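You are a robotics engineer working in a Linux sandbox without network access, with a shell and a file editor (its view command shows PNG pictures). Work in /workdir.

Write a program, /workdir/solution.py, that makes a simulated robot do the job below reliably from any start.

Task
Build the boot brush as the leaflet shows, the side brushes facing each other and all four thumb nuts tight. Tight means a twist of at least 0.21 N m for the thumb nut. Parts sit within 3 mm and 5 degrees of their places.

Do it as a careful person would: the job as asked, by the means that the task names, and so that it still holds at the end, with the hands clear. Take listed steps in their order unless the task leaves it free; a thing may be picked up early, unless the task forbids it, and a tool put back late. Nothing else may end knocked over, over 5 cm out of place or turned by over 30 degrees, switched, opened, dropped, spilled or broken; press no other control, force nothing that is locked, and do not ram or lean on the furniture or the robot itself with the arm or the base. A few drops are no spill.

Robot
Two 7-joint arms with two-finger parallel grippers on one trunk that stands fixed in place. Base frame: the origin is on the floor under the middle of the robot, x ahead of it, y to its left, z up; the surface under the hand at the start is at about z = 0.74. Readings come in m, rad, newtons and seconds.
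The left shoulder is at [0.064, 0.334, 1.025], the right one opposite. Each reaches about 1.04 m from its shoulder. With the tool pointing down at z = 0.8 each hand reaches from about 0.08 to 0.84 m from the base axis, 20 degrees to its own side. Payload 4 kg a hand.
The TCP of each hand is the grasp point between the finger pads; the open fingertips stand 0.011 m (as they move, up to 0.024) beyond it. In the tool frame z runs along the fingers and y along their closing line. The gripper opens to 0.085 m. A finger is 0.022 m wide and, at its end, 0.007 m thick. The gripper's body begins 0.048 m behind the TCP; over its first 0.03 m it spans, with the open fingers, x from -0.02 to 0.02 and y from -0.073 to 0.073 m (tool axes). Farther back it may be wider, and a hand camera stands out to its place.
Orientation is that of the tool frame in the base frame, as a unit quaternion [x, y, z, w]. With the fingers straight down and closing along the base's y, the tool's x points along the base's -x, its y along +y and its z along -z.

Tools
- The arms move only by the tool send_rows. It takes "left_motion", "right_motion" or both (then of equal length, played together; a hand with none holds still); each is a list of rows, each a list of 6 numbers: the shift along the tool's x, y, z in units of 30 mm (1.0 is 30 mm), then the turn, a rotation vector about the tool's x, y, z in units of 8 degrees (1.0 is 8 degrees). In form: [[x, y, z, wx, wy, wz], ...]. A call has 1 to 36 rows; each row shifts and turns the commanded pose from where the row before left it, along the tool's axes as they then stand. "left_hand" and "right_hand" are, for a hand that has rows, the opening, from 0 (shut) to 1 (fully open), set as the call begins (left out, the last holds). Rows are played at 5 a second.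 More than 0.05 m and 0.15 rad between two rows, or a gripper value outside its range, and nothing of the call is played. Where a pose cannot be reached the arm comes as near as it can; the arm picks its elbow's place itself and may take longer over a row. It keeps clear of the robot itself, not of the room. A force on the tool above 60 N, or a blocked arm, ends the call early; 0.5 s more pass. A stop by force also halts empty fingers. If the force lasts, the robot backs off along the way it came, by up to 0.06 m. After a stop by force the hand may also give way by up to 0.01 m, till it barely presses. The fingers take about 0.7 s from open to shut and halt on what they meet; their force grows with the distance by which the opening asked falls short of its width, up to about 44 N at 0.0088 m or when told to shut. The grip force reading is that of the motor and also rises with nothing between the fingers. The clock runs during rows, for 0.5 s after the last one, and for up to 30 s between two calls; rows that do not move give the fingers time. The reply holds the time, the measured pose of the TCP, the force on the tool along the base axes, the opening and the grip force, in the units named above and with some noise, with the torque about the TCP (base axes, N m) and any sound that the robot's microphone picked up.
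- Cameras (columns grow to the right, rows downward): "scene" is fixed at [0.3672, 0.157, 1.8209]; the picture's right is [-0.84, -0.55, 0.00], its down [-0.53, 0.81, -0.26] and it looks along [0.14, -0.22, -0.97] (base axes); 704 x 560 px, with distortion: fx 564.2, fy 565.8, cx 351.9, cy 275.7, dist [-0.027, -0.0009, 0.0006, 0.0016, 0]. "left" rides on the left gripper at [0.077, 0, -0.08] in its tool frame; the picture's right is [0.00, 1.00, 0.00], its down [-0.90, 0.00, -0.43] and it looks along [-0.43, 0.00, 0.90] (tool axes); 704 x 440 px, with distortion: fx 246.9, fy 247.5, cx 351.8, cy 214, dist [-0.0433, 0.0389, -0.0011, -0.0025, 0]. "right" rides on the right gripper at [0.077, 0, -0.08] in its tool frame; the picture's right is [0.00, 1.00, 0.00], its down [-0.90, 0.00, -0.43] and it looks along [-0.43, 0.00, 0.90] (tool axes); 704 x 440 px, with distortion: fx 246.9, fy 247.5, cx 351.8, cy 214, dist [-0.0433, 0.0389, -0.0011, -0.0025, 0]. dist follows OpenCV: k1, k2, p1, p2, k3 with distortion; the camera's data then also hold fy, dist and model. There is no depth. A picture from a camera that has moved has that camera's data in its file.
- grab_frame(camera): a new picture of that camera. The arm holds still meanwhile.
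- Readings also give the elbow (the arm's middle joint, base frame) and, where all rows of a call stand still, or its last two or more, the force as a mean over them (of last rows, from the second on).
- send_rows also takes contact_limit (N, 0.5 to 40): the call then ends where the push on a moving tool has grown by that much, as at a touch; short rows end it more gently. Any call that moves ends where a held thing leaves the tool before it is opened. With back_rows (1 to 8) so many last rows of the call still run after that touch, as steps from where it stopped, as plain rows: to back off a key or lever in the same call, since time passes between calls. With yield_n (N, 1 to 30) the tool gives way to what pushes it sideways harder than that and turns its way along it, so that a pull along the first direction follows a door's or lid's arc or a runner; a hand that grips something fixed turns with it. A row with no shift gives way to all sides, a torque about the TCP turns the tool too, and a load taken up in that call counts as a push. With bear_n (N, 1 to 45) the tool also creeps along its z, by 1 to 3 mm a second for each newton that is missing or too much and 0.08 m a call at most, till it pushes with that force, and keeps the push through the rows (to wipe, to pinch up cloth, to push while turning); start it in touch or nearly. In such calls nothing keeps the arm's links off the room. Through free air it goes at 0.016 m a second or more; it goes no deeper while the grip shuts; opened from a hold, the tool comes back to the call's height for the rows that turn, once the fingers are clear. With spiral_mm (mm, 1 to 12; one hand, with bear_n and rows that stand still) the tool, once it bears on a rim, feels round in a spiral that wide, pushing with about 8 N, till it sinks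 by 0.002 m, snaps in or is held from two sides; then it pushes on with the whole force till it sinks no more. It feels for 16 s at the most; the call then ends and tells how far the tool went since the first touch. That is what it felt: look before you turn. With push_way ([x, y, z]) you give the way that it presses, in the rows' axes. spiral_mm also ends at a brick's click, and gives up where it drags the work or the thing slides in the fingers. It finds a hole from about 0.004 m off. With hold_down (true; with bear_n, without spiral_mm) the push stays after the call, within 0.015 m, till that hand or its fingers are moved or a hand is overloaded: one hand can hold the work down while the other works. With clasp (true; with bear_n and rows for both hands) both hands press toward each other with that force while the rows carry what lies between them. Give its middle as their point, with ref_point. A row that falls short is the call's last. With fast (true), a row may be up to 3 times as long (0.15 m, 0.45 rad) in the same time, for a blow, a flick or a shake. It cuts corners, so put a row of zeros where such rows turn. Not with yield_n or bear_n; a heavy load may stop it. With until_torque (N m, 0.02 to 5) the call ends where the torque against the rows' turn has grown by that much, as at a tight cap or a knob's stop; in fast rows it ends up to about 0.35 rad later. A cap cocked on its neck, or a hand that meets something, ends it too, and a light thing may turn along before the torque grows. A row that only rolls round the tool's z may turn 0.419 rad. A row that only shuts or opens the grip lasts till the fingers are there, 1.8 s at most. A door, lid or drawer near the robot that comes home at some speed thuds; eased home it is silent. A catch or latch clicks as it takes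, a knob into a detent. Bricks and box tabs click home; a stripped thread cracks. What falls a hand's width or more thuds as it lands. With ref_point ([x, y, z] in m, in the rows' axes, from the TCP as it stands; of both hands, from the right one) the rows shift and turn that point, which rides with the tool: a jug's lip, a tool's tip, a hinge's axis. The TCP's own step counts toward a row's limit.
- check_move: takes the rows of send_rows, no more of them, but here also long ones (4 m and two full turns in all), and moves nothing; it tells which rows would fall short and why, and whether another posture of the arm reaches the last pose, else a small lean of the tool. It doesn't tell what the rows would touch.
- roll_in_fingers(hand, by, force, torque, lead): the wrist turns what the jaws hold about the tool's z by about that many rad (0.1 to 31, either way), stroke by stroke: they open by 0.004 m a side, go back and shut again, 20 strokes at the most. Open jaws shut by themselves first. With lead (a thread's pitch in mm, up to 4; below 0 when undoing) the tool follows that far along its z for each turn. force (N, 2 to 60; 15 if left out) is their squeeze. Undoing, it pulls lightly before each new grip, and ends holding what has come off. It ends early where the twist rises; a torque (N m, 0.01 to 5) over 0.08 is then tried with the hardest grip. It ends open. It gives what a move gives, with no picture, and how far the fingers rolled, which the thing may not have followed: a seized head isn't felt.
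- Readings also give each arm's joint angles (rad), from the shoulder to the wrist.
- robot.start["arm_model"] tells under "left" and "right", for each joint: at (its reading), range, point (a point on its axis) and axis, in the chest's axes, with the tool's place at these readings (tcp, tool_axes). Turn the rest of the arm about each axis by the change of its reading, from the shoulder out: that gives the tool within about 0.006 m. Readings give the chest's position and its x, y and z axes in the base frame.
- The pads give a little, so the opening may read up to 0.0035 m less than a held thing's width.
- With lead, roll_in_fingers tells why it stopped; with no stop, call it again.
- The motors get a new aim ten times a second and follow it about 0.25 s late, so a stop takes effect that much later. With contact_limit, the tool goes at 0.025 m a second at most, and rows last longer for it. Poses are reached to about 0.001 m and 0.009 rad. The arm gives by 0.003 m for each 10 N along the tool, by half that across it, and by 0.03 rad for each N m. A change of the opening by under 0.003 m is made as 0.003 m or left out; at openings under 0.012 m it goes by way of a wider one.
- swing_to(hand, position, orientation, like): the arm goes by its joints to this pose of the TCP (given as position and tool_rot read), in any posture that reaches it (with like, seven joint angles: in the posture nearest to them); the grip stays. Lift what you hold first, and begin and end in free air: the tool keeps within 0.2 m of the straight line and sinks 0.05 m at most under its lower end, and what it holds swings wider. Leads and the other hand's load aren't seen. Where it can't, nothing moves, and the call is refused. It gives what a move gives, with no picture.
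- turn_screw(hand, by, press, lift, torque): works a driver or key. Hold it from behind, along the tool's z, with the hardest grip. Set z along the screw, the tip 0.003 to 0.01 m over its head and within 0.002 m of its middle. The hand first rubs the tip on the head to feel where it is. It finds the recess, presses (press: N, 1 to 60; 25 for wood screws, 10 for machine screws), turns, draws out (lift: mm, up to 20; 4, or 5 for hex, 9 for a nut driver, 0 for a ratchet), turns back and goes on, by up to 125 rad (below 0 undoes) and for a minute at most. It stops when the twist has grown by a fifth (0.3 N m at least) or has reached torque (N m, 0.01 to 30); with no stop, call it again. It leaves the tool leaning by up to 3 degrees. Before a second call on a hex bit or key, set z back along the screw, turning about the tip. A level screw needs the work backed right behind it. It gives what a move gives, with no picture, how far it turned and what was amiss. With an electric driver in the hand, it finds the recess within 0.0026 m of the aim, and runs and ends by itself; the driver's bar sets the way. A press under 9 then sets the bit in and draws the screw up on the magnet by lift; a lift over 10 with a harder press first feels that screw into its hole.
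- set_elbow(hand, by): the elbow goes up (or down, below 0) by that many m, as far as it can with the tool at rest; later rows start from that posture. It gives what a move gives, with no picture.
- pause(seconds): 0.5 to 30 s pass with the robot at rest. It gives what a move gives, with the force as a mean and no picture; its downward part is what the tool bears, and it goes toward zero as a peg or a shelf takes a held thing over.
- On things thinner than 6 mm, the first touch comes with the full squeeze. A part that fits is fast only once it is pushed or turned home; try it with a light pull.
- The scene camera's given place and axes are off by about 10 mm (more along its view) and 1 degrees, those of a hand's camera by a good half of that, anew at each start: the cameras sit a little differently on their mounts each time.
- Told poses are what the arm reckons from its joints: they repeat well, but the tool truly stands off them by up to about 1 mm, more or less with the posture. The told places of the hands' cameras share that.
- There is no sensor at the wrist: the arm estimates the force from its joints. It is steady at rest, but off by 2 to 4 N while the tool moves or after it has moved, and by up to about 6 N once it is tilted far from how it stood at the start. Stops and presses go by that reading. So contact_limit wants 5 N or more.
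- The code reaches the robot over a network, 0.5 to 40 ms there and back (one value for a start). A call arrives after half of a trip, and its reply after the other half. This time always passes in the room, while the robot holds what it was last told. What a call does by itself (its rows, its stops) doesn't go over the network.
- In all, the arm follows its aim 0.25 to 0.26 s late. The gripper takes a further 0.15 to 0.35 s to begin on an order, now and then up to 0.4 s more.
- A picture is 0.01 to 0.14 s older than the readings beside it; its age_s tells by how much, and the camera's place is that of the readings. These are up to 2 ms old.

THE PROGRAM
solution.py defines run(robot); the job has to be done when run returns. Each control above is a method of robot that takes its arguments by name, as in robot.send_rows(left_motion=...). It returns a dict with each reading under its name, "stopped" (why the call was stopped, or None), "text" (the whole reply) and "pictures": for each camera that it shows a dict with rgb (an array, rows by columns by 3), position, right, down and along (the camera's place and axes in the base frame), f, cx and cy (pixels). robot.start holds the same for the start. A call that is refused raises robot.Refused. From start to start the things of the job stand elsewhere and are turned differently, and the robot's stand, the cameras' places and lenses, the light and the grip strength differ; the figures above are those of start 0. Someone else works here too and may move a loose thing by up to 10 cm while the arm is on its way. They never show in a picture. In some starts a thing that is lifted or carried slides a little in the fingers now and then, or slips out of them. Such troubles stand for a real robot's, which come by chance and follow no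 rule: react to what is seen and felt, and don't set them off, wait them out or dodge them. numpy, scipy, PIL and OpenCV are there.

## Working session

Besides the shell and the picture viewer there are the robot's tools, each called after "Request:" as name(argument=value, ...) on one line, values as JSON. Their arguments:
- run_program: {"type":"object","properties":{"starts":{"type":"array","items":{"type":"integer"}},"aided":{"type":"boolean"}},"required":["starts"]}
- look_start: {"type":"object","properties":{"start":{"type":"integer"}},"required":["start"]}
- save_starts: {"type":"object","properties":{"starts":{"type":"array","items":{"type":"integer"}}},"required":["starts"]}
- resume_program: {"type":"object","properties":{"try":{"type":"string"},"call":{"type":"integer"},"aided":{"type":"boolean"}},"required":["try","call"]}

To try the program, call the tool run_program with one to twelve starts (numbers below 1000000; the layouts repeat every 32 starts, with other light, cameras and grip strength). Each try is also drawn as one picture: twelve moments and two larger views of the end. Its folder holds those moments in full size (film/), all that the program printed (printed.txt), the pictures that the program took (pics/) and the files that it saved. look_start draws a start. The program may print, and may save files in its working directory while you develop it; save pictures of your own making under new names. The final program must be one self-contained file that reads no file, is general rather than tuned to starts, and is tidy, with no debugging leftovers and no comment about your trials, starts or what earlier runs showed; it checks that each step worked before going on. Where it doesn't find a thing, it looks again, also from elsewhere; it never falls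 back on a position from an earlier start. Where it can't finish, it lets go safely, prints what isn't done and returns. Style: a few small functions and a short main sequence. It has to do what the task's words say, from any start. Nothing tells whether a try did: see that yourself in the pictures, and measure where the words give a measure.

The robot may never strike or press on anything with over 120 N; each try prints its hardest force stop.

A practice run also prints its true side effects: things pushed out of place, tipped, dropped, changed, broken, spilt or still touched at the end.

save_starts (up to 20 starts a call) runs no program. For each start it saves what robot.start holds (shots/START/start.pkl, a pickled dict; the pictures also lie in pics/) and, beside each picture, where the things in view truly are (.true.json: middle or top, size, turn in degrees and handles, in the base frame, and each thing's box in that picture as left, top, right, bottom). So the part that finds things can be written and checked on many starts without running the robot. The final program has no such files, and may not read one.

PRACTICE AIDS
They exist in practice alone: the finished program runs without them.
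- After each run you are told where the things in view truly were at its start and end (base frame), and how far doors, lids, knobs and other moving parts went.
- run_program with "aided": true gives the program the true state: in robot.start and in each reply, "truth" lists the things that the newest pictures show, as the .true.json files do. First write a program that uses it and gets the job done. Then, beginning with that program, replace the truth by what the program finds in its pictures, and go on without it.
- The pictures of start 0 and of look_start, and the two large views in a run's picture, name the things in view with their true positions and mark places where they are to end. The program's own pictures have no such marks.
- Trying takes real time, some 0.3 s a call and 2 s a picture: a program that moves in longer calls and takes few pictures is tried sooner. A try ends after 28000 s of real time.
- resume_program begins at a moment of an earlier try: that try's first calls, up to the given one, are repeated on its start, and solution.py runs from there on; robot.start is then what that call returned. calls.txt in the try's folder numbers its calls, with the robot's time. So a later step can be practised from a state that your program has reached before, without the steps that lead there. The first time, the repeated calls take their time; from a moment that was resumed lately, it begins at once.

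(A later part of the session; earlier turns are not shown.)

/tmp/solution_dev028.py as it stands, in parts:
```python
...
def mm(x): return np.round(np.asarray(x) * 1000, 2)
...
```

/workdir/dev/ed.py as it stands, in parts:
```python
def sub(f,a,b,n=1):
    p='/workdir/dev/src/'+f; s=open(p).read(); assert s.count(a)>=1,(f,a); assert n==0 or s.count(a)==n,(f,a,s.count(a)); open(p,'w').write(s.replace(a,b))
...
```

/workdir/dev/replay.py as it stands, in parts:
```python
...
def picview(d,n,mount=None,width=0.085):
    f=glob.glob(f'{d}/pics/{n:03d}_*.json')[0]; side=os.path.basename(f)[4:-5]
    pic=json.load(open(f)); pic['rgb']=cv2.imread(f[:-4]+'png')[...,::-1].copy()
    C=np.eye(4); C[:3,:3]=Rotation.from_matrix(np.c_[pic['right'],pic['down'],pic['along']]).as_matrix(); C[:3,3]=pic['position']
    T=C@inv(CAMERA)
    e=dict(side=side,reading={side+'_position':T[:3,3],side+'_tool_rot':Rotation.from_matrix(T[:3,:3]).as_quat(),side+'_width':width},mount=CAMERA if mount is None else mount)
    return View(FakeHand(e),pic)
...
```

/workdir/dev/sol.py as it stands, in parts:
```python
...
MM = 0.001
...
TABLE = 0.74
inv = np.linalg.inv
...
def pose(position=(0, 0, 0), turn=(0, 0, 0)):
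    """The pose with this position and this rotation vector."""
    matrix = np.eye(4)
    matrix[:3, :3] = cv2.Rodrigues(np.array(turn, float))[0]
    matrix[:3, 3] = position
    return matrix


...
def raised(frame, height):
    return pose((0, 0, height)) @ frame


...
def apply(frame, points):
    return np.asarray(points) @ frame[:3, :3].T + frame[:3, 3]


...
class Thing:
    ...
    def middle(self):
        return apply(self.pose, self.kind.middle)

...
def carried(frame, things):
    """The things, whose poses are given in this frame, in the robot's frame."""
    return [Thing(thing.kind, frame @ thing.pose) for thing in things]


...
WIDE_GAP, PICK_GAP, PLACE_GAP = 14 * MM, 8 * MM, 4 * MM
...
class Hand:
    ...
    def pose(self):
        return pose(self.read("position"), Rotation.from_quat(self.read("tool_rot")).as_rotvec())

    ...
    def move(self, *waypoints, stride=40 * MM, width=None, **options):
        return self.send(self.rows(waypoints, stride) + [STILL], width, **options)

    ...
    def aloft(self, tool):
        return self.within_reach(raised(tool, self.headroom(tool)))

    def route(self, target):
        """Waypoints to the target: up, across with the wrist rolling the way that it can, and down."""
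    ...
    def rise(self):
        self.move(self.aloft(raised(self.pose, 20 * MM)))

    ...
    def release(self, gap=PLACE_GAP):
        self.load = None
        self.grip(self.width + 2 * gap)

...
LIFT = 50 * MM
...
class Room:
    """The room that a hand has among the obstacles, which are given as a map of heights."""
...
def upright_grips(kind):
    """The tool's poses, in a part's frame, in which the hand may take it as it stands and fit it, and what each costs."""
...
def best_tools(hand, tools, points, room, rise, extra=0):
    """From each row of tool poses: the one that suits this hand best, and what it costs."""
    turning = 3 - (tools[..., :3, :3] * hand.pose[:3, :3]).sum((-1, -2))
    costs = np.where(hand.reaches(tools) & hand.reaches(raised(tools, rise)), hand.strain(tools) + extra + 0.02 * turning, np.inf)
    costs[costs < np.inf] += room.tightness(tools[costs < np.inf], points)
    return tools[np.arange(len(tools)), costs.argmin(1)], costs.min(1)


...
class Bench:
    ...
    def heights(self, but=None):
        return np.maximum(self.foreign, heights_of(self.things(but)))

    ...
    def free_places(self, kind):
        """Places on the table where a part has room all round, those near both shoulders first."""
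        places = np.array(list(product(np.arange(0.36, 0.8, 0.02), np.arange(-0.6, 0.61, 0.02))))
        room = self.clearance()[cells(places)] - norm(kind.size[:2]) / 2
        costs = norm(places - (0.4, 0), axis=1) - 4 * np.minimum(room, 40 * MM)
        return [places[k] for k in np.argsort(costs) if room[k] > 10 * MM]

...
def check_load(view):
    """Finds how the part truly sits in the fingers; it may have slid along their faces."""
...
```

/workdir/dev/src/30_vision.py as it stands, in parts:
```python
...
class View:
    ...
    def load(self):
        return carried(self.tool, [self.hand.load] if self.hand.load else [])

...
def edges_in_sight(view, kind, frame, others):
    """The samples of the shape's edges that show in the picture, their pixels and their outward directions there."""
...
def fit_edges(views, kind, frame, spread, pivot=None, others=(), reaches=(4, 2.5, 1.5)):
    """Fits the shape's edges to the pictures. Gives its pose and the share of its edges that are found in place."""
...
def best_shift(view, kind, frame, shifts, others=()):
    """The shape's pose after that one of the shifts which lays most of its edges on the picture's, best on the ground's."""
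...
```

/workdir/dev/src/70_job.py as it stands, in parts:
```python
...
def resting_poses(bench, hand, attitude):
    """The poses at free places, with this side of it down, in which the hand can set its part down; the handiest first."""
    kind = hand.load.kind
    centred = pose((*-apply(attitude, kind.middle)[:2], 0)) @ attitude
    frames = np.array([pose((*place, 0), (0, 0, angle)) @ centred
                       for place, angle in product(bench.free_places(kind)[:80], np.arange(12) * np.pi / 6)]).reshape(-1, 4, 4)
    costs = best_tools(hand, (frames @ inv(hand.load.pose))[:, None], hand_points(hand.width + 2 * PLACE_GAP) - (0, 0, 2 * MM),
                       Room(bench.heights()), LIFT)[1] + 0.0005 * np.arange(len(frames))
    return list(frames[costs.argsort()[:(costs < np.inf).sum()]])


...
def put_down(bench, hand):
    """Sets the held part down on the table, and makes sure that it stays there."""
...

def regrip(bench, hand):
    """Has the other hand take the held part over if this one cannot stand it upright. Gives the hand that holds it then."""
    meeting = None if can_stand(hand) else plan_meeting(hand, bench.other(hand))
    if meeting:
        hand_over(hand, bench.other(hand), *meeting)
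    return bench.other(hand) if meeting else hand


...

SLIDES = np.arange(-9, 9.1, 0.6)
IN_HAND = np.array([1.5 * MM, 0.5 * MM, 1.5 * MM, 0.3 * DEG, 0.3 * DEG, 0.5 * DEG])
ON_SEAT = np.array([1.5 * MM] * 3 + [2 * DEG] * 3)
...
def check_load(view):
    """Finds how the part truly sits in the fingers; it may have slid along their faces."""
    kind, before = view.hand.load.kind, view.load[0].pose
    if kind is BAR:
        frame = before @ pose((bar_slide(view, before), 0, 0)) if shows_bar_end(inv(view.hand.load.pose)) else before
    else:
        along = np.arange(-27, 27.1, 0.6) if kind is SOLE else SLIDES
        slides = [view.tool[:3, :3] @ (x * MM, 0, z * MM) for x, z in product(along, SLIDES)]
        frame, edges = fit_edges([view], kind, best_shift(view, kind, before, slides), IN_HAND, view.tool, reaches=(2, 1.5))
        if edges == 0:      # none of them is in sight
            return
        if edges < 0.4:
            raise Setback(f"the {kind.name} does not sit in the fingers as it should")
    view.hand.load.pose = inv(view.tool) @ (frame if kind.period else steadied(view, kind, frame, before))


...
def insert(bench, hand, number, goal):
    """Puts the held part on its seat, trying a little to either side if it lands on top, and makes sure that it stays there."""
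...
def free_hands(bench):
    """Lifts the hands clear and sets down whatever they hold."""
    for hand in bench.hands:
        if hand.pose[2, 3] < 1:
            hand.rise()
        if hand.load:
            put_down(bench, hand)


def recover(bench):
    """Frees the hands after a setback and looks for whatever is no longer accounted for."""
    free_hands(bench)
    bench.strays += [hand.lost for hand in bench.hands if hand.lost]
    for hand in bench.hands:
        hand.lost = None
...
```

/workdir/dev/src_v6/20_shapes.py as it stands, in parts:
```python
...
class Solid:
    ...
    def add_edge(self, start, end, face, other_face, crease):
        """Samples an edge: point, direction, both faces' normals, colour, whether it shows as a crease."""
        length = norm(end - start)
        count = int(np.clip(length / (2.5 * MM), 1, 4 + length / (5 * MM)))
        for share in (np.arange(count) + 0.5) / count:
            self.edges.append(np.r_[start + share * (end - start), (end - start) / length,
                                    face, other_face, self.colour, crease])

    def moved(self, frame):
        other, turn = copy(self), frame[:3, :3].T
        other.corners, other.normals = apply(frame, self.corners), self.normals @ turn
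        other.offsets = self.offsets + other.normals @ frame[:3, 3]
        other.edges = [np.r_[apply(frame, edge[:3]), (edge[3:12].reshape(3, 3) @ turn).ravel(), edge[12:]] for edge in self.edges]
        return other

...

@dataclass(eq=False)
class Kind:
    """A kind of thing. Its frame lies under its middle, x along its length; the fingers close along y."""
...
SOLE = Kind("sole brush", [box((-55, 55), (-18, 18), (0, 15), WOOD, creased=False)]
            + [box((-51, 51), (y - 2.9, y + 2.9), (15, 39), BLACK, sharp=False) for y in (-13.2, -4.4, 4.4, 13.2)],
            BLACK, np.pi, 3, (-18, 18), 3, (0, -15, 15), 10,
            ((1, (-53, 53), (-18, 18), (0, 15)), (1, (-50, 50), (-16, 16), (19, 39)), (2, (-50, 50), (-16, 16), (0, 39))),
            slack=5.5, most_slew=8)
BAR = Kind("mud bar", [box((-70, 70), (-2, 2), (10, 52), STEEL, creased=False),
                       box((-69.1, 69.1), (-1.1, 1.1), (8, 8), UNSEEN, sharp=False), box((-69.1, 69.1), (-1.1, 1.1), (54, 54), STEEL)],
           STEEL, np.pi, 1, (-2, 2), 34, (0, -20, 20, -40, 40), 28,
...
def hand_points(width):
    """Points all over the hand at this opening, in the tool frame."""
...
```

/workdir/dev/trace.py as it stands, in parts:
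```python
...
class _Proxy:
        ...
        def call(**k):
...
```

```bash
cd /workdir; cat dev/src/50_plan.py; cat dev/t89.py; cat dev/t86.py; cat dev/ed.py
```

```text
# ---------------------------------------------------------------- planning

LEANS = np.array([-55, -45, -35, -25, -15, 0, 15, 25, 35, 45, 55]) * DEG
SLEWS = np.array([0, -8, 8, -16, 16]) * DEG
SKEWS = np.array([-12, 12, -24, 24]) * DEG
LIFT = 50 * MM
BACK = pose((0, 0, -100 * MM))


class Room:
    """The room that a hand has among the obstacles, which are given as a map of heights."""

    def __init__(self, heights):
        self.maps = [widened(heights, margin * MM) for margin in (2, 6, 12)]

    def tightness(self, tools, points):
        """For each tool pose: 0 with ample room, more the closer the points come to something, infinite if they touch."""
        if len(tools) > 200:
            return np.concatenate([self.tightness(half, points) for half in np.array_split(tools, 2)])
        placed = points @ tools[:, :3, :3].transpose(0, 2, 1) + tools[:, None, :3, 3]
        index = cells(placed)
        touch, close, near = ((placed[..., 2] < heights[index] + 1.5 * MM).any(1) for heights in self.maps)
        return np.where(touch, np.inf, 0.5 * close + 0.15 * near)


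@lru_cache
def upright_grips(kind):
    """The tool's poses, in a part's frame, in which the hand may take it as it stands and fit it, and what each costs."""
    own = widened(heights_of([Thing(kind, pose((0.5, 0, TABLE)))]), 0)
    grips, costs = [], []
    for offset, lean, flip in product(kind.grip_offsets, LEANS, (0, np.pi)):
        height = kind.tip_height * MM + 7 * MM * np.cos(lean) + 11 * MM * abs(np.sin(lean))
        grip = tool_at((offset * MM, np.mean(kind.sides) * MM, height), flip, (0, lean, 0))
        grip = grip @ pose((0, 0, 7 * MM - fingertip(kind.width)))
        points = apply(pose((0.5, 0, TABLE)) @ grip, hand_points(kind.width + 2 * PICK_GAP))
        if (points[:, 2] > own[cells(points)] + MM).all() and (kind not in (BAR, RACK) or shows_bar_end(grip)):
            grips.append(grip)
            costs.append(lean ** 2 + 0.3 * abs(lean) + 0.01 * abs(offset))
    return np.array(grips), np.array(costs)


def pads_on(axis, low, high):
    """Poses of the tool's axes, with their origin 7 mm short of the fingertips, all over a piece that is squeezed along this axis."""
    across, middle = 3 - axis, (low + high) / 2
    for angle, station in product(np.arange(32) * np.pi / 16, np.linspace(low[0] - 3 * MM, high[0] + 3 * MM, 7)):
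        frame = pose(turn=((axis - 1) * np.pi / 2, 0, 0)) @ pose(turn=(0, angle, 0))
        flush = (high - middle)[across] - abs(frame[across, [0, 2]]) @ (11 * MM, 7 * MM)
        for aside in [0] + [side * (flush - inset * MM) for side, inset in product((-1, 1), (-4, 0, 3, 9))]:
            yield pose((station, *middle[1:]) + aside * np.eye(3)[across]) @ frame


@lru_cache
def rough_grips(kind, bite):
    """All fair grips on one piece of a part: the tool's poses, their costs, which of them can stand it upright, and the width."""
    axis, (low, high) = bite[0], np.transpose(bite[1:]) * MM
    width = high[axis] - low[axis]
    face = lattice(*(np.where(np.arange(3) == axis, (low + high) / 2, end) for end in (low, high)), 2 * MM)
    ample = np.prod(np.minimum(np.delete(21 * MM / (high - low), axis), 1))
    grips, costs = [], []
    for pad in pads_on(axis, low, high):
        x, _, z = apply(inv(pad), face).T
        overlap = np.mean((abs(x) < 11 * MM) & (-23 * MM < z) & (z < 5 * MM)) / ample
        x, _, z = apply(inv(pad), kind.skin).T
        if overlap > 0.45 and (z > np.where(abs(x) < 24 * MM, -30 * MM, -50 * MM)).all():
            grips += [pad @ spin(flip) @ pose((0, 0, 7 * MM - fingertip(width))) for flip in (0, np.pi)]
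            costs += [2 * max(1 - overlap, 0) + 8 * norm(kind.middle - pad[:3, 3])] * 2
    grips = np.array(grips)
    lowest = (grips[:, 2, :3] @ hand_points(width).T).min(1) + grips[:, 2, 3]
    standing = (axis == 1) & (leaning(grips) < 57 * DEG) & (lowest > kind.corners[:, 2].min() + 2.5 * MM)
    return grips, costs + np.where(standing, leaning(grips) ** 2, 3.5), standing, width


def partner_grips(kind, grip, width):
    """The grips by which the other hand may take a part over from this grip and stand it upright, the best first."""
    def clear(others, points):
        placed = (points @ (inv(grip) @ others)[:, :3, :3].transpose(0, 2, 1) + (inv(grip) @ others)[:, None, :3, 3]).reshape(-1, 3)
        return np.all([solid.gaps(placed).reshape(len(others), -1).min(1) > 3.5 * MM for solid in solids], axis=0)

    solids = fingers(width) + fingers(width + 2 * PICK_GAP) + HAND_BODY
    grips, costs, standing = (*upright_grips(kind), True) if kind is BAR else rough_grips(kind, kind.bites[0])[:3]
    steep = standing & (leaning(grips) < 26 * DEG)
    others = np.array([spin(turn) @ other for other in grips[steep][costs[steep].argsort()]
                       for turn in ([0] if kind.period else [0, np.pi / 2])])
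    others = others[clear(others, np.concatenate([solid.corners for solid in fingers(kind.width)]))]
    points = np.r_[hand_points(kind.width), hand_points(kind.width + 2 * PICK_GAP)]
    return (other for other in others[:60] if clear(other[None], points)[0])


def best_tools(hand, tools, points, room, rise, extra=0):
    """From each row of tool poses: the one that suits this hand best, and what it costs."""
    turning = 3 - (tools[..., :3, :3] * hand.pose[:3, :3]).sum((-1, -2))
    costs = np.where(hand.reaches(tools) & hand.reaches(raised(tools, rise)), hand.strain(tools) + extra + 0.02 * turning, np.inf)
    costs[costs < np.inf] += room.tightness(tools[costs < np.inf], points)
    return tools[np.arange(len(tools)), costs.argmin(1)], costs.min(1)


@dataclass
class Plan:
    hand: Hand
    part: Thing
    grip: np.ndarray            # the tool in the part's frame
    pick: np.ndarray            # the tool as it takes the part
    width: float
    gap: float                  # between each open finger and the part
    cost: float
    goal: np.ndarray = None     # the part on its seat; None if it is only to be stood on the table

    @property
    def hover(self):
        """The tool before it goes down round the part, which it does along the pads' faces."""
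        closing = self.pick[:3, 1]
        return pose(LIFT * unit((0, 0, 1) - closing[2] * closing)) @ self.pick


def cheapest(plans):
    return min((plan for plan in plans if plan and plan.cost < np.inf), key=lambda plan: plan.cost, default=None)


def plan_seat(hand, kind, grips, room, goal):
    """For each grip: that one of the poses like the goal to which this hand brings the part best, and what it costs."""
    tools, costs = best_tools(hand, kind.alike(goal)[None] @ grips[:, None], hand_points(kind.width + 2 * PLACE_GAP), room,
                              (kind.entry + 11) * MM)
    return tools @ inv(grips), np.where(leaning(grips) < kind.most_lean * DEG, costs, np.inf)


def plan_upright(hand, part, room, goal):
    """The best way for this hand to take an upright part, and fit it if there is a goal."""
    kind, (grips, costs) = part.kind, upright_grips(part.kind)
    slews = SLEWS[abs(SLEWS) <= kind.most_slew * DEG]
    tips = grips @ pose((0, 0, fingertip(kind.width) - 7 * MM))
    slewed = np.array([[nudged(grip, (0, 0, 0, 0, 0, slew), pose(tip[:3, 3])) for slew in slews] for tip, grip in zip(tips, grips)])
    frames = kind.alike(part.pose)
    picks, taking = best_tools(hand, (frames[None, :, None] @ slewed[:, None]).reshape(len(grips), -1, 4, 4),
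                               hand_points(kind.width + 2 * PICK_GAP), room, LIFT, np.tile(6 * abs(slews), len(frames)))
    goals, placing = ([None] * len(grips), 0) if goal is None else plan_seat(hand, kind, grips, room, goal)
    return cheapest(Plan(hand, part, grip, pick, kind.width, PICK_GAP, cost, goal)
                    for grip, pick, cost, goal in zip(grips, picks, costs + taking + placing, goals))


def plan_rough(hand, part, rooms, gaps=(PICK_GAP, PLACE_GAP)):
    """The best way for this hand to take a part, however it lies, at best so that it or the other hand can stand it upright."""
    kind, options = part.kind, []
    ways_up = [part.pose, kind.turned_over(part.pose)] if kind.reversible else [part.pose]
    for bite, gap in product(kind.bites, gaps):
        grips, costs, standing, width = rough_grips(kind, bite)
        tools = np.concatenate([kind.alike(frame)[:12:2] if bite[0] == 1 else [frame] for frame in ways_up])[None] @ grips[:, None]
        lean, tilt = leaning(tools), abs(tools[..., 2, 1])
        extra = np.where((lean < 58 * DEG) & (tilt < 0.75), 1 + lean ** 2 + 3 * tilt + 1.5 * (gap < PICK_GAP), np.inf)
        points = np.r_[hand_points(width + 2 * gap), hand_points(width) - (0, 0, 2 * MM)]
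        picks, taking = best_tools(hand, tools, points[points[:, 2] > -130 * MM], rooms[0], LIFT, extra)
        options += [(Plan(hand, part, grip, pick, width, gap, cost), stands)
                    for grip, pick, cost, stands in zip(grips, picks, costs + taking, standing) if cost < np.inf]
    options.sort(key=lambda option: option[0].cost)
    options = [(plan, stands) for plan, stands in options[:30] + options[30::1 + len(options) // 30]
               if all(room.tightness(np.array([plan.pick, plan.hover]), hand_points(plan.width + 2 * plan.gap)).max() < np.inf
                      for room in rooms)]
    for plan, stands in options:
        if stands or next(partner_grips(kind, plan.grip, plan.width), None) is not None:
            return plan
    return cheapest(replace(plan, cost=plan.cost + 2) for plan, _ in options)


def plan_askew(hand, part, room):
    """The best way to take a part that cannot be taken squarely: with wide open fingers, which turn or roll it as they close."""
    rooms, plans = (room, Room(heights_of([part]))), []
    for skew, axis in product(SKEWS, (np.array([0, 0, 1]), part.pose[:3, 0])):
        turned = Thing(part.kind, nudged(part.pose, np.r_[0, 0, 0, skew * axis], pose(part.middle)))
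        if plan := plan_rough(hand, turned, rooms, [WIDE_GAP]):
            plans.append(replace(plan, part=part, cost=plan.cost + 4 + 8 * abs(skew)))
    return cheapest(plans)


def plan_for(hand, part, room, goal=None):
    """The best way for this hand to take the part to the goal, or, without one, to stand it on the table; None if there is none."""
    plan = plan_upright(hand, part, room, goal) if part.upright else None
    return plan if plan or goal is not None else plan_rough(hand, part, [room]) or plan_askew(hand, part, room)


def plan_slide(hands, part, room, way):
    """The hand that can slide a part farthest along this way, and its poses there, with the shut fingers on top of the part."""
    if not part.kind.period:    # a round part is swept along from behind
        way = [*np.outer((-26 * MM, -13 * MM), unit(sum(way[:3]))), *way]
    tools = np.array([tool_at((0, 0, 0), yaw * DEG, apply(spin(side * DEG), (lean * DEG, 0, 0)))
                      for yaw, side, lean in product(range(0, 360, 30), range(0, 360, 30), (1, 20, 40, 55))])
    tools[:, :2, 3] = part.middle[:2] - fingertip(0) * tools[:, :2, 2]
    tools[:, 2, 3] = part.top - (tools[:, 2, :3] @ hand_points(0).T).min(1)
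    paths = np.array([pose(shift) @ tools for shift in way])
    clear = np.array([room.tightness(step, hand_points(0)) < np.inf for step in paths])
    lengths = np.array([np.cumprod(clear & hand.reaches(paths) & hand.reaches(raised(paths, 15 * MM)), axis=0).sum(0) for hand in hands])
    side, best = np.unravel_index((lengths - leaning(tools)).argmax(), lengths.shape)
    if lengths[side, best] < 4:
        raise Setback(f"no hand can get at the {part.kind.name}")
    return hands[side], paths[:lengths[side, best], best]


def plan_meeting(giver, taker):
    """The held part's pose in the air and the taker's grip on it, such that each hand comes from its own side; or None."""
    kind, grip, options = giver.load.kind, inv(giver.load.pose), []
    for rank, other in enumerate(islice(partner_grips(kind, grip, giver.width), 30)):
        across = Rotation.align_vectors([(0, -giver.sign, 0)], [unit(grip[:3, 2] - other[:3, 2])])[0].as_rotvec()
        frames = np.array([pose((x, 0, 0.92), (0, angle, 0)) @ pose(turn=across) @ pose(-kind.middle)
                           for x, angle in product((0.5, 0.6), np.arange(24) * np.pi / 12)])
        costs = 0.02 * rank
        for hand, tools in ((giver, frames @ grip), (taker, frames @ other)):
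            costs = costs + np.where(hand.reaches(tools) & hand.reaches(tools @ BACK), hand.strain(tools) + tools[:, 2, 2], np.inf)
        options.append((costs.min(), frames[costs.argmin()], other))
    cost, frame, other = min(options, key=lambda option: option[0], default=(np.inf, None, None))
    return (raised(frame, max(giver.headroom(frame @ grip), taker.headroom(frame @ other))), other) if cost < np.inf else None


from replay import *
from multiprocessing import Pool
D=[x for x in pickle.load(open('/tmp/soles.pkl','rb')) if 'load' in x[2] and (x[4] or 0)<3]
M400,_=pickle.load(open('/tmp/m400.pkl','rb')); g,c=upright_grips(SOLE); G0=inv(g[c.argmin()])
def case(i):
    if i>=len(D):
        v=picview('/workdir/runs/041_start400',(66,68)[i-len(D)],M400,.036); L=G0.copy(); L[0,3]+=.0192; return '400',v,L
    d,k,e,tc,_=D[i]; v=mkview(e); L=e['load'][1].copy(); L[[0,2],3]+=(tc-apply(L,SOLE.middle))[[0,2]]
    return d,v,L
def variant(name):
    K=replace(SOLE)
    if name!='cur':
        E=K.edges
        if 'keep' not in name: E=E[abs(E[:,5])<.5]; E=E[~((abs(E[:,4])>.5)&(abs(E[:,1])>.0155))]
        if 'dense' in name:
            S=Solid([(0,0),(1,0),(1,1)],0,0,WOOD,False); S.edges=[]; up=np.array([0,0,1.])
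            for sx,sy in product((-1,1),repeat=2):
                for x in ((51.2,51.7,52.2,52.7,53.2,53.7) if '6' in name else (51.5,52.2,52.9,53.6)): S.edges.append(np.r_[sx*x*MM,sy*18*MM,15*MM,-sy,0,0,0,sy,0,up,WOOD,0])
            E=np.r_[E,S.edges]
        K.edges=E
    return K
def est_edges(v,K,before,xr):
    slides=[v.tool[:3,:3]@(x*MM,0,z*MM) for x,z in product(np.arange(-xr,xr+.1,.6),SLIDES)]
    return fit_edges([v],K,best_shift(v,K,before,slides),IN_HAND,v.tool,reaches=(2,1.5))
def est_colour(v,K,before,xr):
    col=v.without(); 
    def score(f):
        dr,win=v.draw(K.solids,f); return (AGREEMENT[dr,col[win]]).sum()
    f=max((v.tool@pose((x*MM,0,z*MM))@inv(v.tool)@before for x,z in product(np.arange(-xr,xr+.1,1.5),np.arange(-9,9.1,1.5))),key=score)
    return f,1
VAR={'keep27':('keepdense',est_edges,27),'keep627':('keepdense6',est_edges,27),'cur9':('cur',est_edges,9),'round27':('round',est_edges,27),'dense27':('dense',est_edges,27),'col':('cur',est_colour,27)}
def one(i):
    d,v,L=case(i); rng=np.random.default_rng(i); out=[]
    P=pose((rng.uniform(-7,7)*MM,0,rng.uniform(-7,7)*MM))@L
    for n in names:
        k,f,xr=VAR[n]; fr,e=f(v,KS[k],v.tool@P,xr)
        out.append((*((apply(inv(v.tool)@fr,SOLE.middle)-apply(L,SOLE.middle))[[0,2]]*1000),e))
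    return apply(L,SOLE.middle)[0]*1000,out
if __name__=='__main__':
    names=sys.argv[1:]; KS={k:variant(k) for k in ('cur','round','dense','keepdense','keepdense6')}
    R=Pool(2).map(one,range(len(D)+2)); X=np.array([r[0] for r in R]); E=np.array([r[1] for r in R])
    for j,n in enumerate(names):
        print(n,'x',np.percentile(E[:,j,0],(0,2,10,50,90,98,100)).round(1),'z',np.percentile(E[:,j,1],(0,2,10,50,90,98,100)).round(1),'edges',np.percentile(E[:,j,2],(0,2,50)).round(2))
        print('    offset>9:',E[X>9,j,:2].round(1).tolist())
        print('    worst',[(i,(D[i][:2] if i<len(D) else 400),E[i,j].round(1).tolist()) for i in np.argsort(-abs(E[:,j,1]-np.median(E[:,j,1])))[:6].tolist()])
from replay import *
d='/workdir/runs/041_start400'; M,B=pickle.load(open('/tmp/m400.pkl','rb'))
g,c=upright_grips(SOLE); load=Thing(SOLE,inv(g[c.argmin()])); print(mm(load.pose[:3,3]))
for n in (66,68,75,83,93,103):
    v=picview(d,n,M,.036); v.hand.load=load; b=load.pose.copy(); t0=time.time()
    try: check_load(v)
    except Setback as e: print(e)
    print(n,'load',mm(load.pose[:3,3]),np.round(turn_of(load.pose@inv(b))/DEG,2),round(time.time()-t0,1))
def sub(f,a,b,n=1):
    p='/workdir/dev/src/'+f; s=open(p).read(); assert s.count(a)>=1,(f,a); assert n==0 or s.count(a)==n,(f,a,s.count(a)); open(p,'w').write(s.replace(a,b))
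def between(f,a,b,new):
    p='/workdir/dev/src/'+f; s=open(p).read(); i=s.index(a); j=s.index(b,i) if b else len(s); open(p,'w').write(s[:i]+new+s[j:])
```

```bash
cd /workdir/dev; cat src/35_strays.py | sed -n 1,60p; cat > /tmp/e1.py <<'EOF'
import sys; sys.path.insert(0,'/workdir/dev')
from ed import *
sub('20_shapes.py','''@dataclass(eq=False)
class Kind:''','''def with_shoulders(block):
    """A sole brush's block, sampled closely where its long edges come out from under the bristles."""
    block = block.moved(np.eye(4))
    for x, end, side in product((51.5, 52.2, 52.9, 53.6), (-1, 1), (-1, 1)):
        point = np.array([end * x, side * 18, 15]) * MM
        block.add_edge(point, point + (0.1 * MM, 0, 0), (0, side, 0), (0, 0, 1), crease=False)
    return block


@dataclass(eq=False)
class Kind:''')
sub('20_shapes.py','''            slack=5.5, most_slew=8)
''','''            slack=5.5, most_slew=8)
HELD_SOLE = replace(SOLE, solids=[with_shoulders(SOLE.solids[0])] + SOLE.solids[1:])
''')
sub('70_job.py','''        along = np.arange(-27, 27.1, 0.6) if kind is SOLE else SLIDES
        slides = [view.tool[:3, :3] @ (x * MM, 0, z * MM) for x, z in product(along, SLIDES)]
        frame, edges = fit_edges([view], kind, best_shift(view, kind, before, slides), IN_HAND, view.tool, reaches=(2, 1.5))
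''','''        shape, along = (HELD_SOLE, LONG_SLIDES) if kind is SOLE else (kind, SLIDES)
        slides = [view.tool[:3, :3] @ (x * MM, 0, z * MM) for x, z in product(along, SLIDES)]
        frame, edges = fit_edges([view], shape, best_shift(view, shape, before, slides), IN_HAND, view.tool, reaches=(2, 1.5))
''')
sub('70_job.py','''SLIDES = np.arange(-9, 9.1, 0.6)
''','''SLIDES, LONG_SLIDES = np.arange(-9, 9.1, 0.6), np.arange(-27, 27.1, 0.6)
''')
sub('70_job.py','''    costs = best_tools(hand, (frames @ inv(hand.load.pose))[:, None], hand_points(hand.width + 2 * PLACE_GAP) - (0, 0, 2 * MM),
                       Room(bench.heights()), LIFT)[1] + 0.0005 * np.arange(len(frames))
''','''    points = hand_points(hand.width + 2 * PLACE_GAP)
    overhang = max(TABLE + 2 * MM - apply(centred @ inv(hand.load.pose), points)[:, 2].min(), 0)    # of the hand under the part
    tools = raised(frames @ inv(hand.load.pose), overhang)[:, None]
    costs = best_tools(hand, tools, points, Room(bench.heights()), LIFT)[1] + 0.0005 * np.arange(len(frames))
''')
EOF
python3 /tmp/e1.py
```

```text
# ---------------------------------------------------------------- parts that have fallen

TUMBLE = np.diag([6 * MM] * 3 + [12 * DEG] * 3)
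ASKEW = np.array([2 * MM] * 3 + [4 * DEG] * 3)


class Trace:
    """What a picture shows beyond the things that are known. What lies in or behind the screen, a map of heights, is left out."""

    def __init__(self, view, things, screen):
        pixels = np.stack(np.meshgrid(*(np.arange(1.5, size, 4) for size in view.colours.shape[::-1])), -1)
        clear = np.all([screen[cells(view.on_level(pixels.reshape(-1, 2), z))] < z + MM
                        for z in TABLE + np.arange(0, TALLEST, 20 * MM)], axis=0).reshape(pixels.shape[:2])
        self.view, self.colours = view, cv2.medianBlur(view.without(), 3) * clear.repeat(4, 0).repeat(4, 1)
        expected = np.full_like(self.colours, BLUE)
        for thing in sorted(things, key=lambda thing: (thing.kind is not BASE, thing.middle[2])):
            drawing, window = view.draw(thing.kind.solids, thing.pose)
            expected[window] = np.where(drawing > 0, drawing, expected[window])
        self.rival = np.max([np.where(cv2.dilate(np.uint8(expected == colour), np.ones((5, 5))), AGREEMENT[colour, self.colours], -1)
                             for colour in np.unique(expected)], axis=0).astype(np.float32)
        self.least = np.where(np.isin(expected, (BLUE, GREEN)), -2, -0.3).astype(np.float32)

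    def gains(self, drawing, window=...):
        """By how much the drawn colours explain each pixel better than the known things do."""
        return np.maximum(AGREEMENT[drawing, self.colours[window]] - self.rival[window], self.least[window]) * (drawing > 0)

    def gain(self, kind, frame):
        """The same for a whole shape, as an area. The faces of a standing mud bar only mirror the table, so they are left out."""
        solids = kind.solids[1:] if kind is BAR and abs(frame[2, 1]) < 0.35 else kind.solids
        scale = norm(apply(frame, kind.middle) - self.view.camera[:3, 3]) / self.view.focal[0]
        return self.gains(*self.view.draw(solids, frame)).sum() * scale ** 2


def likely_places(traces, kind):
    """Points over the table where the pictures agree on something unknown with this kind's colours, the likeliest first."""
    axes = np.arange(0.3, 1.05, 6 * MM), np.arange(-0.8, 0.8, 6 * MM), TABLE + np.arange(6, 112, 8) * MM
    points = np.stack(np.meshgrid(*axes, indexing="ij"), -1)
    votes = np.zeros(points.shape[:3])
    for trace in traces:
        signs = np.max([trace.gains(colour) for colour in {solid.colour for solid in kind.solids} - {HOLE, UNSEEN}], axis=0)
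        pixels = trace.view.project(points.reshape(-1, 3)).astype(np.float32).reshape(len(points), -1, 2)
        votes += cv2.remap(cv2.morphologyEx(signs, cv2.MORPH_OPEN, np.ones((3, 3))), pixels, None, cv2.INTER_LINEAR).reshape(votes.shape)
    votes = np.maximum(votes - 2.5, 0) ** 2
    while votes.any():
        peak = points[np.unravel_index(gaussian_filter(votes, 1.5).argmax(), votes.shape)]
        weights = votes * (norm(points - peak, axis=-1) < 0.8 * norm(kind.size))
        yield (weights[..., None] * points).sum((0, 1, 2)) / weights.sum()
        votes -= weights


def attitudes(kind):
    """The shape, with what shows of it at the origin, turned all the ways in which it may have come to lie."""
    def turned(middle, *angles):
        return [pose(turn=turn) @ pose(-middle) for turn in Rotation.from_euler("ZYX", list(product(*angles)), degrees=True).as_rotvec()]

    if not kind.period:
        return turned(kind.middle, range(0, 360, 30), [0], range(0, 181, 30))
    standing = turned(kind.corners[-4:].mean(0), range(0, 180, 3), range(-24, 25, 8), [0]) if kind is BAR else []
    return standing + turned(kind.middle, range(0, 180, 20), (-35, 0, 35, 90), range(0, 360, 30))
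```

```bash
cd /workdir/dev; cat > /tmp/e2.py <<'EOF'
import sys; sys.path.insert(0,'/workdir/dev')
from ed import *
sub('70_job.py','''    points = hand_points(hand.width + 2 * PLACE_GAP)
    overhang = max(TABLE + 2 * MM - apply(centred @ inv(hand.load.pose), points)[:, 2].min(), 0)    # of the hand under the part
    tools = raised(frames @ inv(hand.load.pose), overhang)[:, None]
    costs = best_tools(hand, tools, points, Room(bench.heights()), LIFT)[1] + 0.0005 * np.arange(len(frames))
''','''    costs = best_tools(hand, (frames @ inv(hand.load.pose))[:, None], hand_points(hand.width + 2 * PLACE_GAP) - (0, 0, 2 * MM),
                       Room(bench.heights()), LIFT)[1] + 0.0005 * np.arange(len(frames))
''')
sub('70_job.py','''def regrip(bench, hand):''','''def let_go(bench, hand):
    """The last resort: lowers the part just as it is held, at a free place if it can, till it touches, and leaves it there."""
    part = carried(hand.pose, [hand.load])[0]
    tools = (pose((*(place - part.middle[:2]), -part.foot)) @ hand.pose for place in bench.free_places(part.kind))
    tool = next(filter(hand.reaches, tools), raised(hand.pose, -part.foot))
    bench.call(hand)
    hand.move(*hand.route(hand.aloft(tool)), stride=25 * MM)
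    hand.move(raised(hand.pose, tool[2, 3] - hand.pose[2, 3] - 20 * MM), stride=5 * MM, contact_limit=7)
    bench.strays += carried(hand.pose, [hand.load])
    hand.release()
    hand.rise()


def regrip(bench, hand):''')
sub('70_job.py','''        if hand.load:
            put_down(bench, hand)


def recover''','''        try:
            if hand.load:
                put_down(bench, hand)
        finally:
            if hand.load:
                let_go(bench, hand)


def recover''')
EOF
python3 /tmp/e2.py; cd /workdir; bash dev/build.sh; cd dev; export OMP_NUM_THREADS=1; python3 t86.py; cat dbg.py | head -80; cat trace.py | head -60; cat drop2.py
```

```text
[ 0.    0.   26.78]
66 load [19.27  0.03 25.65] [ 0.01 -0.05  0.25] 0.8
68 load [19.26 -0.07 25.68] [ 0.02 -0.02  0.12] 0.8
75 load [19.45 -0.12 22.7 ] [ 0.    0.   -0.06] 0.9
83 load [19.    0.07 25.18] [-0.01 -0.09 -0.17] 0.9
93 load [19.43 -0.   19.29] [-0.    0.03 -0.21] 0.9
103 load [19.39  0.16 11.28] [ 0.   -0.    0.15] 0.9
# ---- development harness (not part of the final program)
import pickle, time as _time, traceback as _tb
np.set_printoptions(precision=4, suppress=True, linewidth=200)
_LOG = []
_NOTE = {}
_view_init = View.__init__
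def _logged(self, hand, picture, *a, **k):
    _view_init(self, hand, picture, *a, **k)
    import sys
    fr = sys._getframe(1); names = []
    while fr and len(names) < 4:
        names.append(fr.f_code.co_name); fr = fr.f_back
    self.index = len(_LOG)
    _LOG.append(dict(side=hand.side, reading={k: v for k, v in hand.reading.items() if k not in ('pictures', 'arm_model', 'text', 'truth')},
                     picture={k: v for k, v in picture.items() if k != 'rgb'}, png=cv2.imencode('.webp', picture['rgb'], [cv2.IMWRITE_WEBP_QUALITY, 101])[1].tobytes(),
                     mount=hand.mount.copy(), where='<'.join(names), note=dict(_NOTE), truth=_NOTE.get('truth')))
View.__init__ = _logged
def dump():
    pickle.dump(_LOG, open('views.pkl', 'wb'))
def mm(x): return np.round(np.asarray(x) * 1000, 2)
def show(T): return f"{mm(T[:3,3])} h{np.degrees(heading(T)):.2f} s{np.degrees(slant(T)):.2f}"
def delta(A, B):
    D = inv(A) @ B
    return f"{mm(D[:3,3])} {np.round(np.degrees(turn_of(D)),2)}"
import builtins as _b
_OUT = open('log.txt', 'w')
def print(*a, **k):
    _b.print(*a, **k, file=_OUT); _OUT.flush()
# ---- development tracing
import functools as _ft
class _Proxy:
    def __init__(s, robot): s._r=robot; s.start=robot.start; s.Refused=robot.Refused; s.n=0
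    def __getattr__(s, name):
        f=getattr(s._r, name)
        def call(**k):
            r=f(**k); s.n+=1
            if name!='check_move' and 'time' in r: _NOTE['time']=r['time']
            if r.get('truth') is not None and name=='grab_frame': _NOTE['truth']=r['truth']
            if name in ('grab_frame','check_move','pause'): return r
            side='left' if ('left_motion' in k or k.get('hand')=='left') else 'right'
            opts={a:(round(b,3) if isinstance(b,float) else b) for a,b in k.items() if not a.endswith('_motion') and a not in ('push_way','position','orientation','like','hand')}
            print(f"    #{s.n} t{r['time']:.0f} {side[0]} {name if name!='send_rows' else len(k[side+'_motion'])} {opts or ''} p{np.round(np.array(r[side+'_position'])*1000,1)} w{r[side+'_width']*1000:.1f} F{np.round(r[side+'_force'],1)}", ('STOP '+r['stopped'][:60]) if r['stopped'] else '', r.get('sound') or '', r.get('fingers rolled',''), r[side+'_joint angles'] if name=='swing_to' else '', [x for x in r['text'].split('\n') if 'ound' in x and 'round' not in x] or '')
            return r
        return call
_TN={'sole brush':'sole brush','mud bar':'mud bar','spacer':'post spacer','side brush':'side brush','thumb nut':'thumb nut','base':'boot brush base','bar block':'bar block'}
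def _true(thing):
    c=[t for t in (_NOTE.get('truth') or []) if t['name']==_TN[thing.kind.name]]
    if not c: return 'no truth'
    m=apply(thing.pose,(BAR if thing.kind is RACK else thing.kind).middle)
    t=min(c,key=lambda t:norm(np.array(t['centre'])-m))
    return f"true-est {mm(np.array(t['centre'])-m)} yaw {t.get('yaw')} tilt {t.get('tilt')}"
def _wrap(name, before=None, after=None, owner=None):
    space=globals()
    f=getattr(owner,name) if owner else space[name]
    @_ft.wraps(f)
    def g(*a,**k):
        t0=_time.process_time()
        b=before(*a,**k) if before else None
        try: r=f(*a,**k)
        except Setback as e:
            print(f"  {name} SETBACK {e}"); raise
        except Exception:
            print("Error", _tb.format_exc()); raise
        if after: print(f"  {name} [v{len(_LOG)-1} cpu{_time.process_time()-t0:.1f}]", after(r,b,*a,**k))
        return r
    setattr(owner,name,g) if owner else space.__setitem__(name,g)
def _plan(p): return f"{p.hand.side} {p.part.kind.name} at {show(p.part.pose)} lean {np.degrees(leaning(p.grip)):.0f}/{np.degrees(leaning(p.pick)):.0f} off {mm(p.grip[:3,3])} w{p.width*1000:.0f}+{p.gap*1000:.0f} goal {show(p.goal) if p.goal is not None else None} cost {p.cost:.2f}"
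_fit_edges=fit_edges
def fit_edges(*a,**k):
    r=_fit_edges(*a,**k); _NOTE['edges']=round(float(r[1]),2); _FIT[0]=r[0]; return r
_FIT=[None]
def _things(b): return ''.join(f"\n      {t.kind.name} {show(t.pose)}" for t in [b.base]+b.loose)
def _state(bench): return dict(base=bench.base.pose.copy(),fitted={n:(t.kind.name,t.pose) for n,t in bench.fitted.items()},loose=[('rack' if t.kind is RACK else t.kind.name,t.pose) for t in bench.loose],strays=[(t.kind.name,t.pose) for t in bench.strays])
_wrap('survey',after=lambda r,b,s:_things(s)+f" missing {[k.name for k in s.missing()]} foreign {(s.foreign>TABLE+MM).sum()}",owner=Bench)
_wrap('calibrate',after=lambda r,b,s,h:f"{h.side} {delta(CAMERA,h.mount)} base {show(s.base.pose)}",owner=Bench)
_wrap('place_base',before=lambda s,v:s.base and s.base.pose,after=lambda r,b,s,v:f"{r} edges {_NOTE.get('near')} {delta(b,s.base.pose) if b is not None else ''}",owner=Bench)
_wrap('observe',before=lambda s,v:[(t,t.pose) for t in s.loose],after=lambda r,b,s,v:f"{len(s.loose)}"+''.join(f" GONE {t.kind.name} {show(p)}" for t,p in b if t not in s.loose)+''.join(f" NEW {t.kind.name} {show(t.pose)}" for t in s.loose if t not in [x for x,_ in b])+''.join(f" MOVED {t.kind.name} {delta(p,t.pose)}" for t,p in b if norm(t.pose[:3,3]-p[:3,3])>.005),owner=Bench)
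def _td(s,stray,place):
    print("  track_down",stray.kind.name,show(stray.pose),'at',mm(place)); _NOTE['track']=dict(_state(s),kind=stray.kind.name,pose=stray.pose,place=place,first=len(_LOG))
    return len(s.fitted)
_wrap('track_down',before=_td,after=lambda r,b,s,stray,place:f"{r} fitted {b}->{len(s.fitted)}",owner=Bench)
_wrap('locate',after=lambda r,b,traces,kind,*a:None if r is None else f"{kind.name} {show(r)} foot {Thing(kind,r).foot*1000:.1f} upright {Thing(kind,r).upright} "+_true(Thing(kind,r)))
_wrap('choose_plan',after=lambda r,b,*a:r and _plan(r))
_wrap('approach',after=lambda r,b,*a:_plan(r)+' '+_true(r.part))
_B=[None]
_binit=Bench.__init__
def _bi(s,robot): _binit(s,robot); _B[0]=s
Bench.__init__=_bi
# ---- development only: lets parts go on purpose to exercise the recovery
_RNG=[None]; _DROPS=[]; _FRESH=[False]
_P={'sole brush':.12,'mud bar':.6,'spacer':.25,'side brush':.35,'thumb nut':.25}
_travel=Hand.travel
def _dropping(self,target,width=None):
    if _RNG[0] is None: _RNG[0]=np.random.default_rng(int(self.robot.start['pictures']['left']['f']*1000)+SEED)
    rng=_RNG[0]
    if self.load and _FRESH[0]:
        _FRESH[0]=False; name=self.load.kind.name
        if rng.random()<_P[name]*0.3**_DROPS.count(name):
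            _DROPS.append(name)
            rows=self.rows(self.route(target),25*MM); cut=min(int(rng.integers(3,8) if rng.random()<.55 else rng.uniform(.3,1)*len(rows)),len(rows)-1)
            print("DROP",name,cut,len(rows))
            self.send(rows[:cut]); load,self.load=self.load,None
            self.send(rows[cut:cut+3]+[STILL]*3,self.width+8*MM)
            self.load=load; self.send([STILL]*5,0)
    return _travel(self,target,width)
Hand.travel=_dropping
_take=take
def take(bench,plan):
    _take(bench,plan); _FRESH[0]=True
def tighten(bench,number): return True
SEED=1
```

```bash
cd /workdir/dev; export OMP_NUM_THREADS=1; grep -n "^def " replay.py common.py 2>/dev/null | head -40; sed -n 60,110p ../runs/041_start400/calls.txt | cut -c1-150
```

```text
replay.py:3:def picview(d,n,mount=None,width=0.085):
replay.py:10:def pics(d): return [(int(os.path.basename(f)[:3]),os.path.basename(f)[4:-5]) for f in sorted(glob.glob(d+'/pics/*.json')) if not os.path.basename(f).startswith('000')]
replay.py:11:def calib(d,ns):
replay.py:14:def surveyed(d):
60 126.4 s grab_frame
61 127.9 s send_rows
62 128.8 s send_rows
63 130.4 s send_rows
64 131.7 s pause
65 132.6 s send_rows
66 133.5 s send_rows
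67 133.5 s grab_frame
68 135.0 s send_rows
69 135.9 s send_rows
70 136.8 s send_rows
71 137.7 s send_rows
72 140.1 s send_rows
73 141.4 s pause
74 142.9 s send_rows
75 144.0 s send_rows
76 144.0 s grab_frame
77 145.5 s send_rows
78 146.4 s send_rows
79 147.3 s send_rows
80 148.2 s send_rows
81 149.9 s send_rows
82 151.2 s pause
83 152.1 s send_rows
84 153.0 s send_rows
85 153.0 s grab_frame
86 154.5 s send_rows
87 155.4 s send_rows
88 157.3 s send_rows
89 158.6 s pause
90 159.7 s send_rows
91 161.0 s send_rows
92 162.1 s send_rows
93 163.2 s send_rows
94 164.3 s send_rows
95 165.3 s send_rows
96 166.4 s send_rows
97 167.5 s send_rows
```

```bash
cd /workdir/dev; export OMP_NUM_THREADS=1; cat > t90.py <<'EOF'
from replay import *
d='/workdir/runs/041_start400'; M,B=pickle.load(open('/tmp/m400.pkl','rb'))
g,c=upright_grips(SOLE); load=Thing(SOLE,inv(g[c.argmin()])); tiles=[]
for n in (66,68,75,83,93,103):
    v=picview(d,n,M,.036); v.hand.load=load
    check_load(v)
    fr=v.tool@load.pose
    S=3; im=cv2.resize(v.rgb.astype(np.uint8),None,fx=S,fy=S,interpolation=cv2.INTER_CUBIC)
    e,px,_=edges_in_sight(v,HELD_SOLE,fr,())
    for p in px: cv2.circle(im,tuple(int(round(x)) for x in (p+.5)*S-.5),2,(255,0,0),-1)
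    t=im[40*S:260*S,250*S:460*S].copy(); cv2.putText(t,f"{n} {mm(load.pose[:3,3])}",(5,25),0,.7,(255,255,0),2); tiles.append(t)
cv2.imwrite('/tmp/o.png',np.vstack([np.hstack(tiles[:3]),np.hstack(tiles[3:])])[...,::-1])
EOF
python3 t90.py
```

```text
(no output)
```

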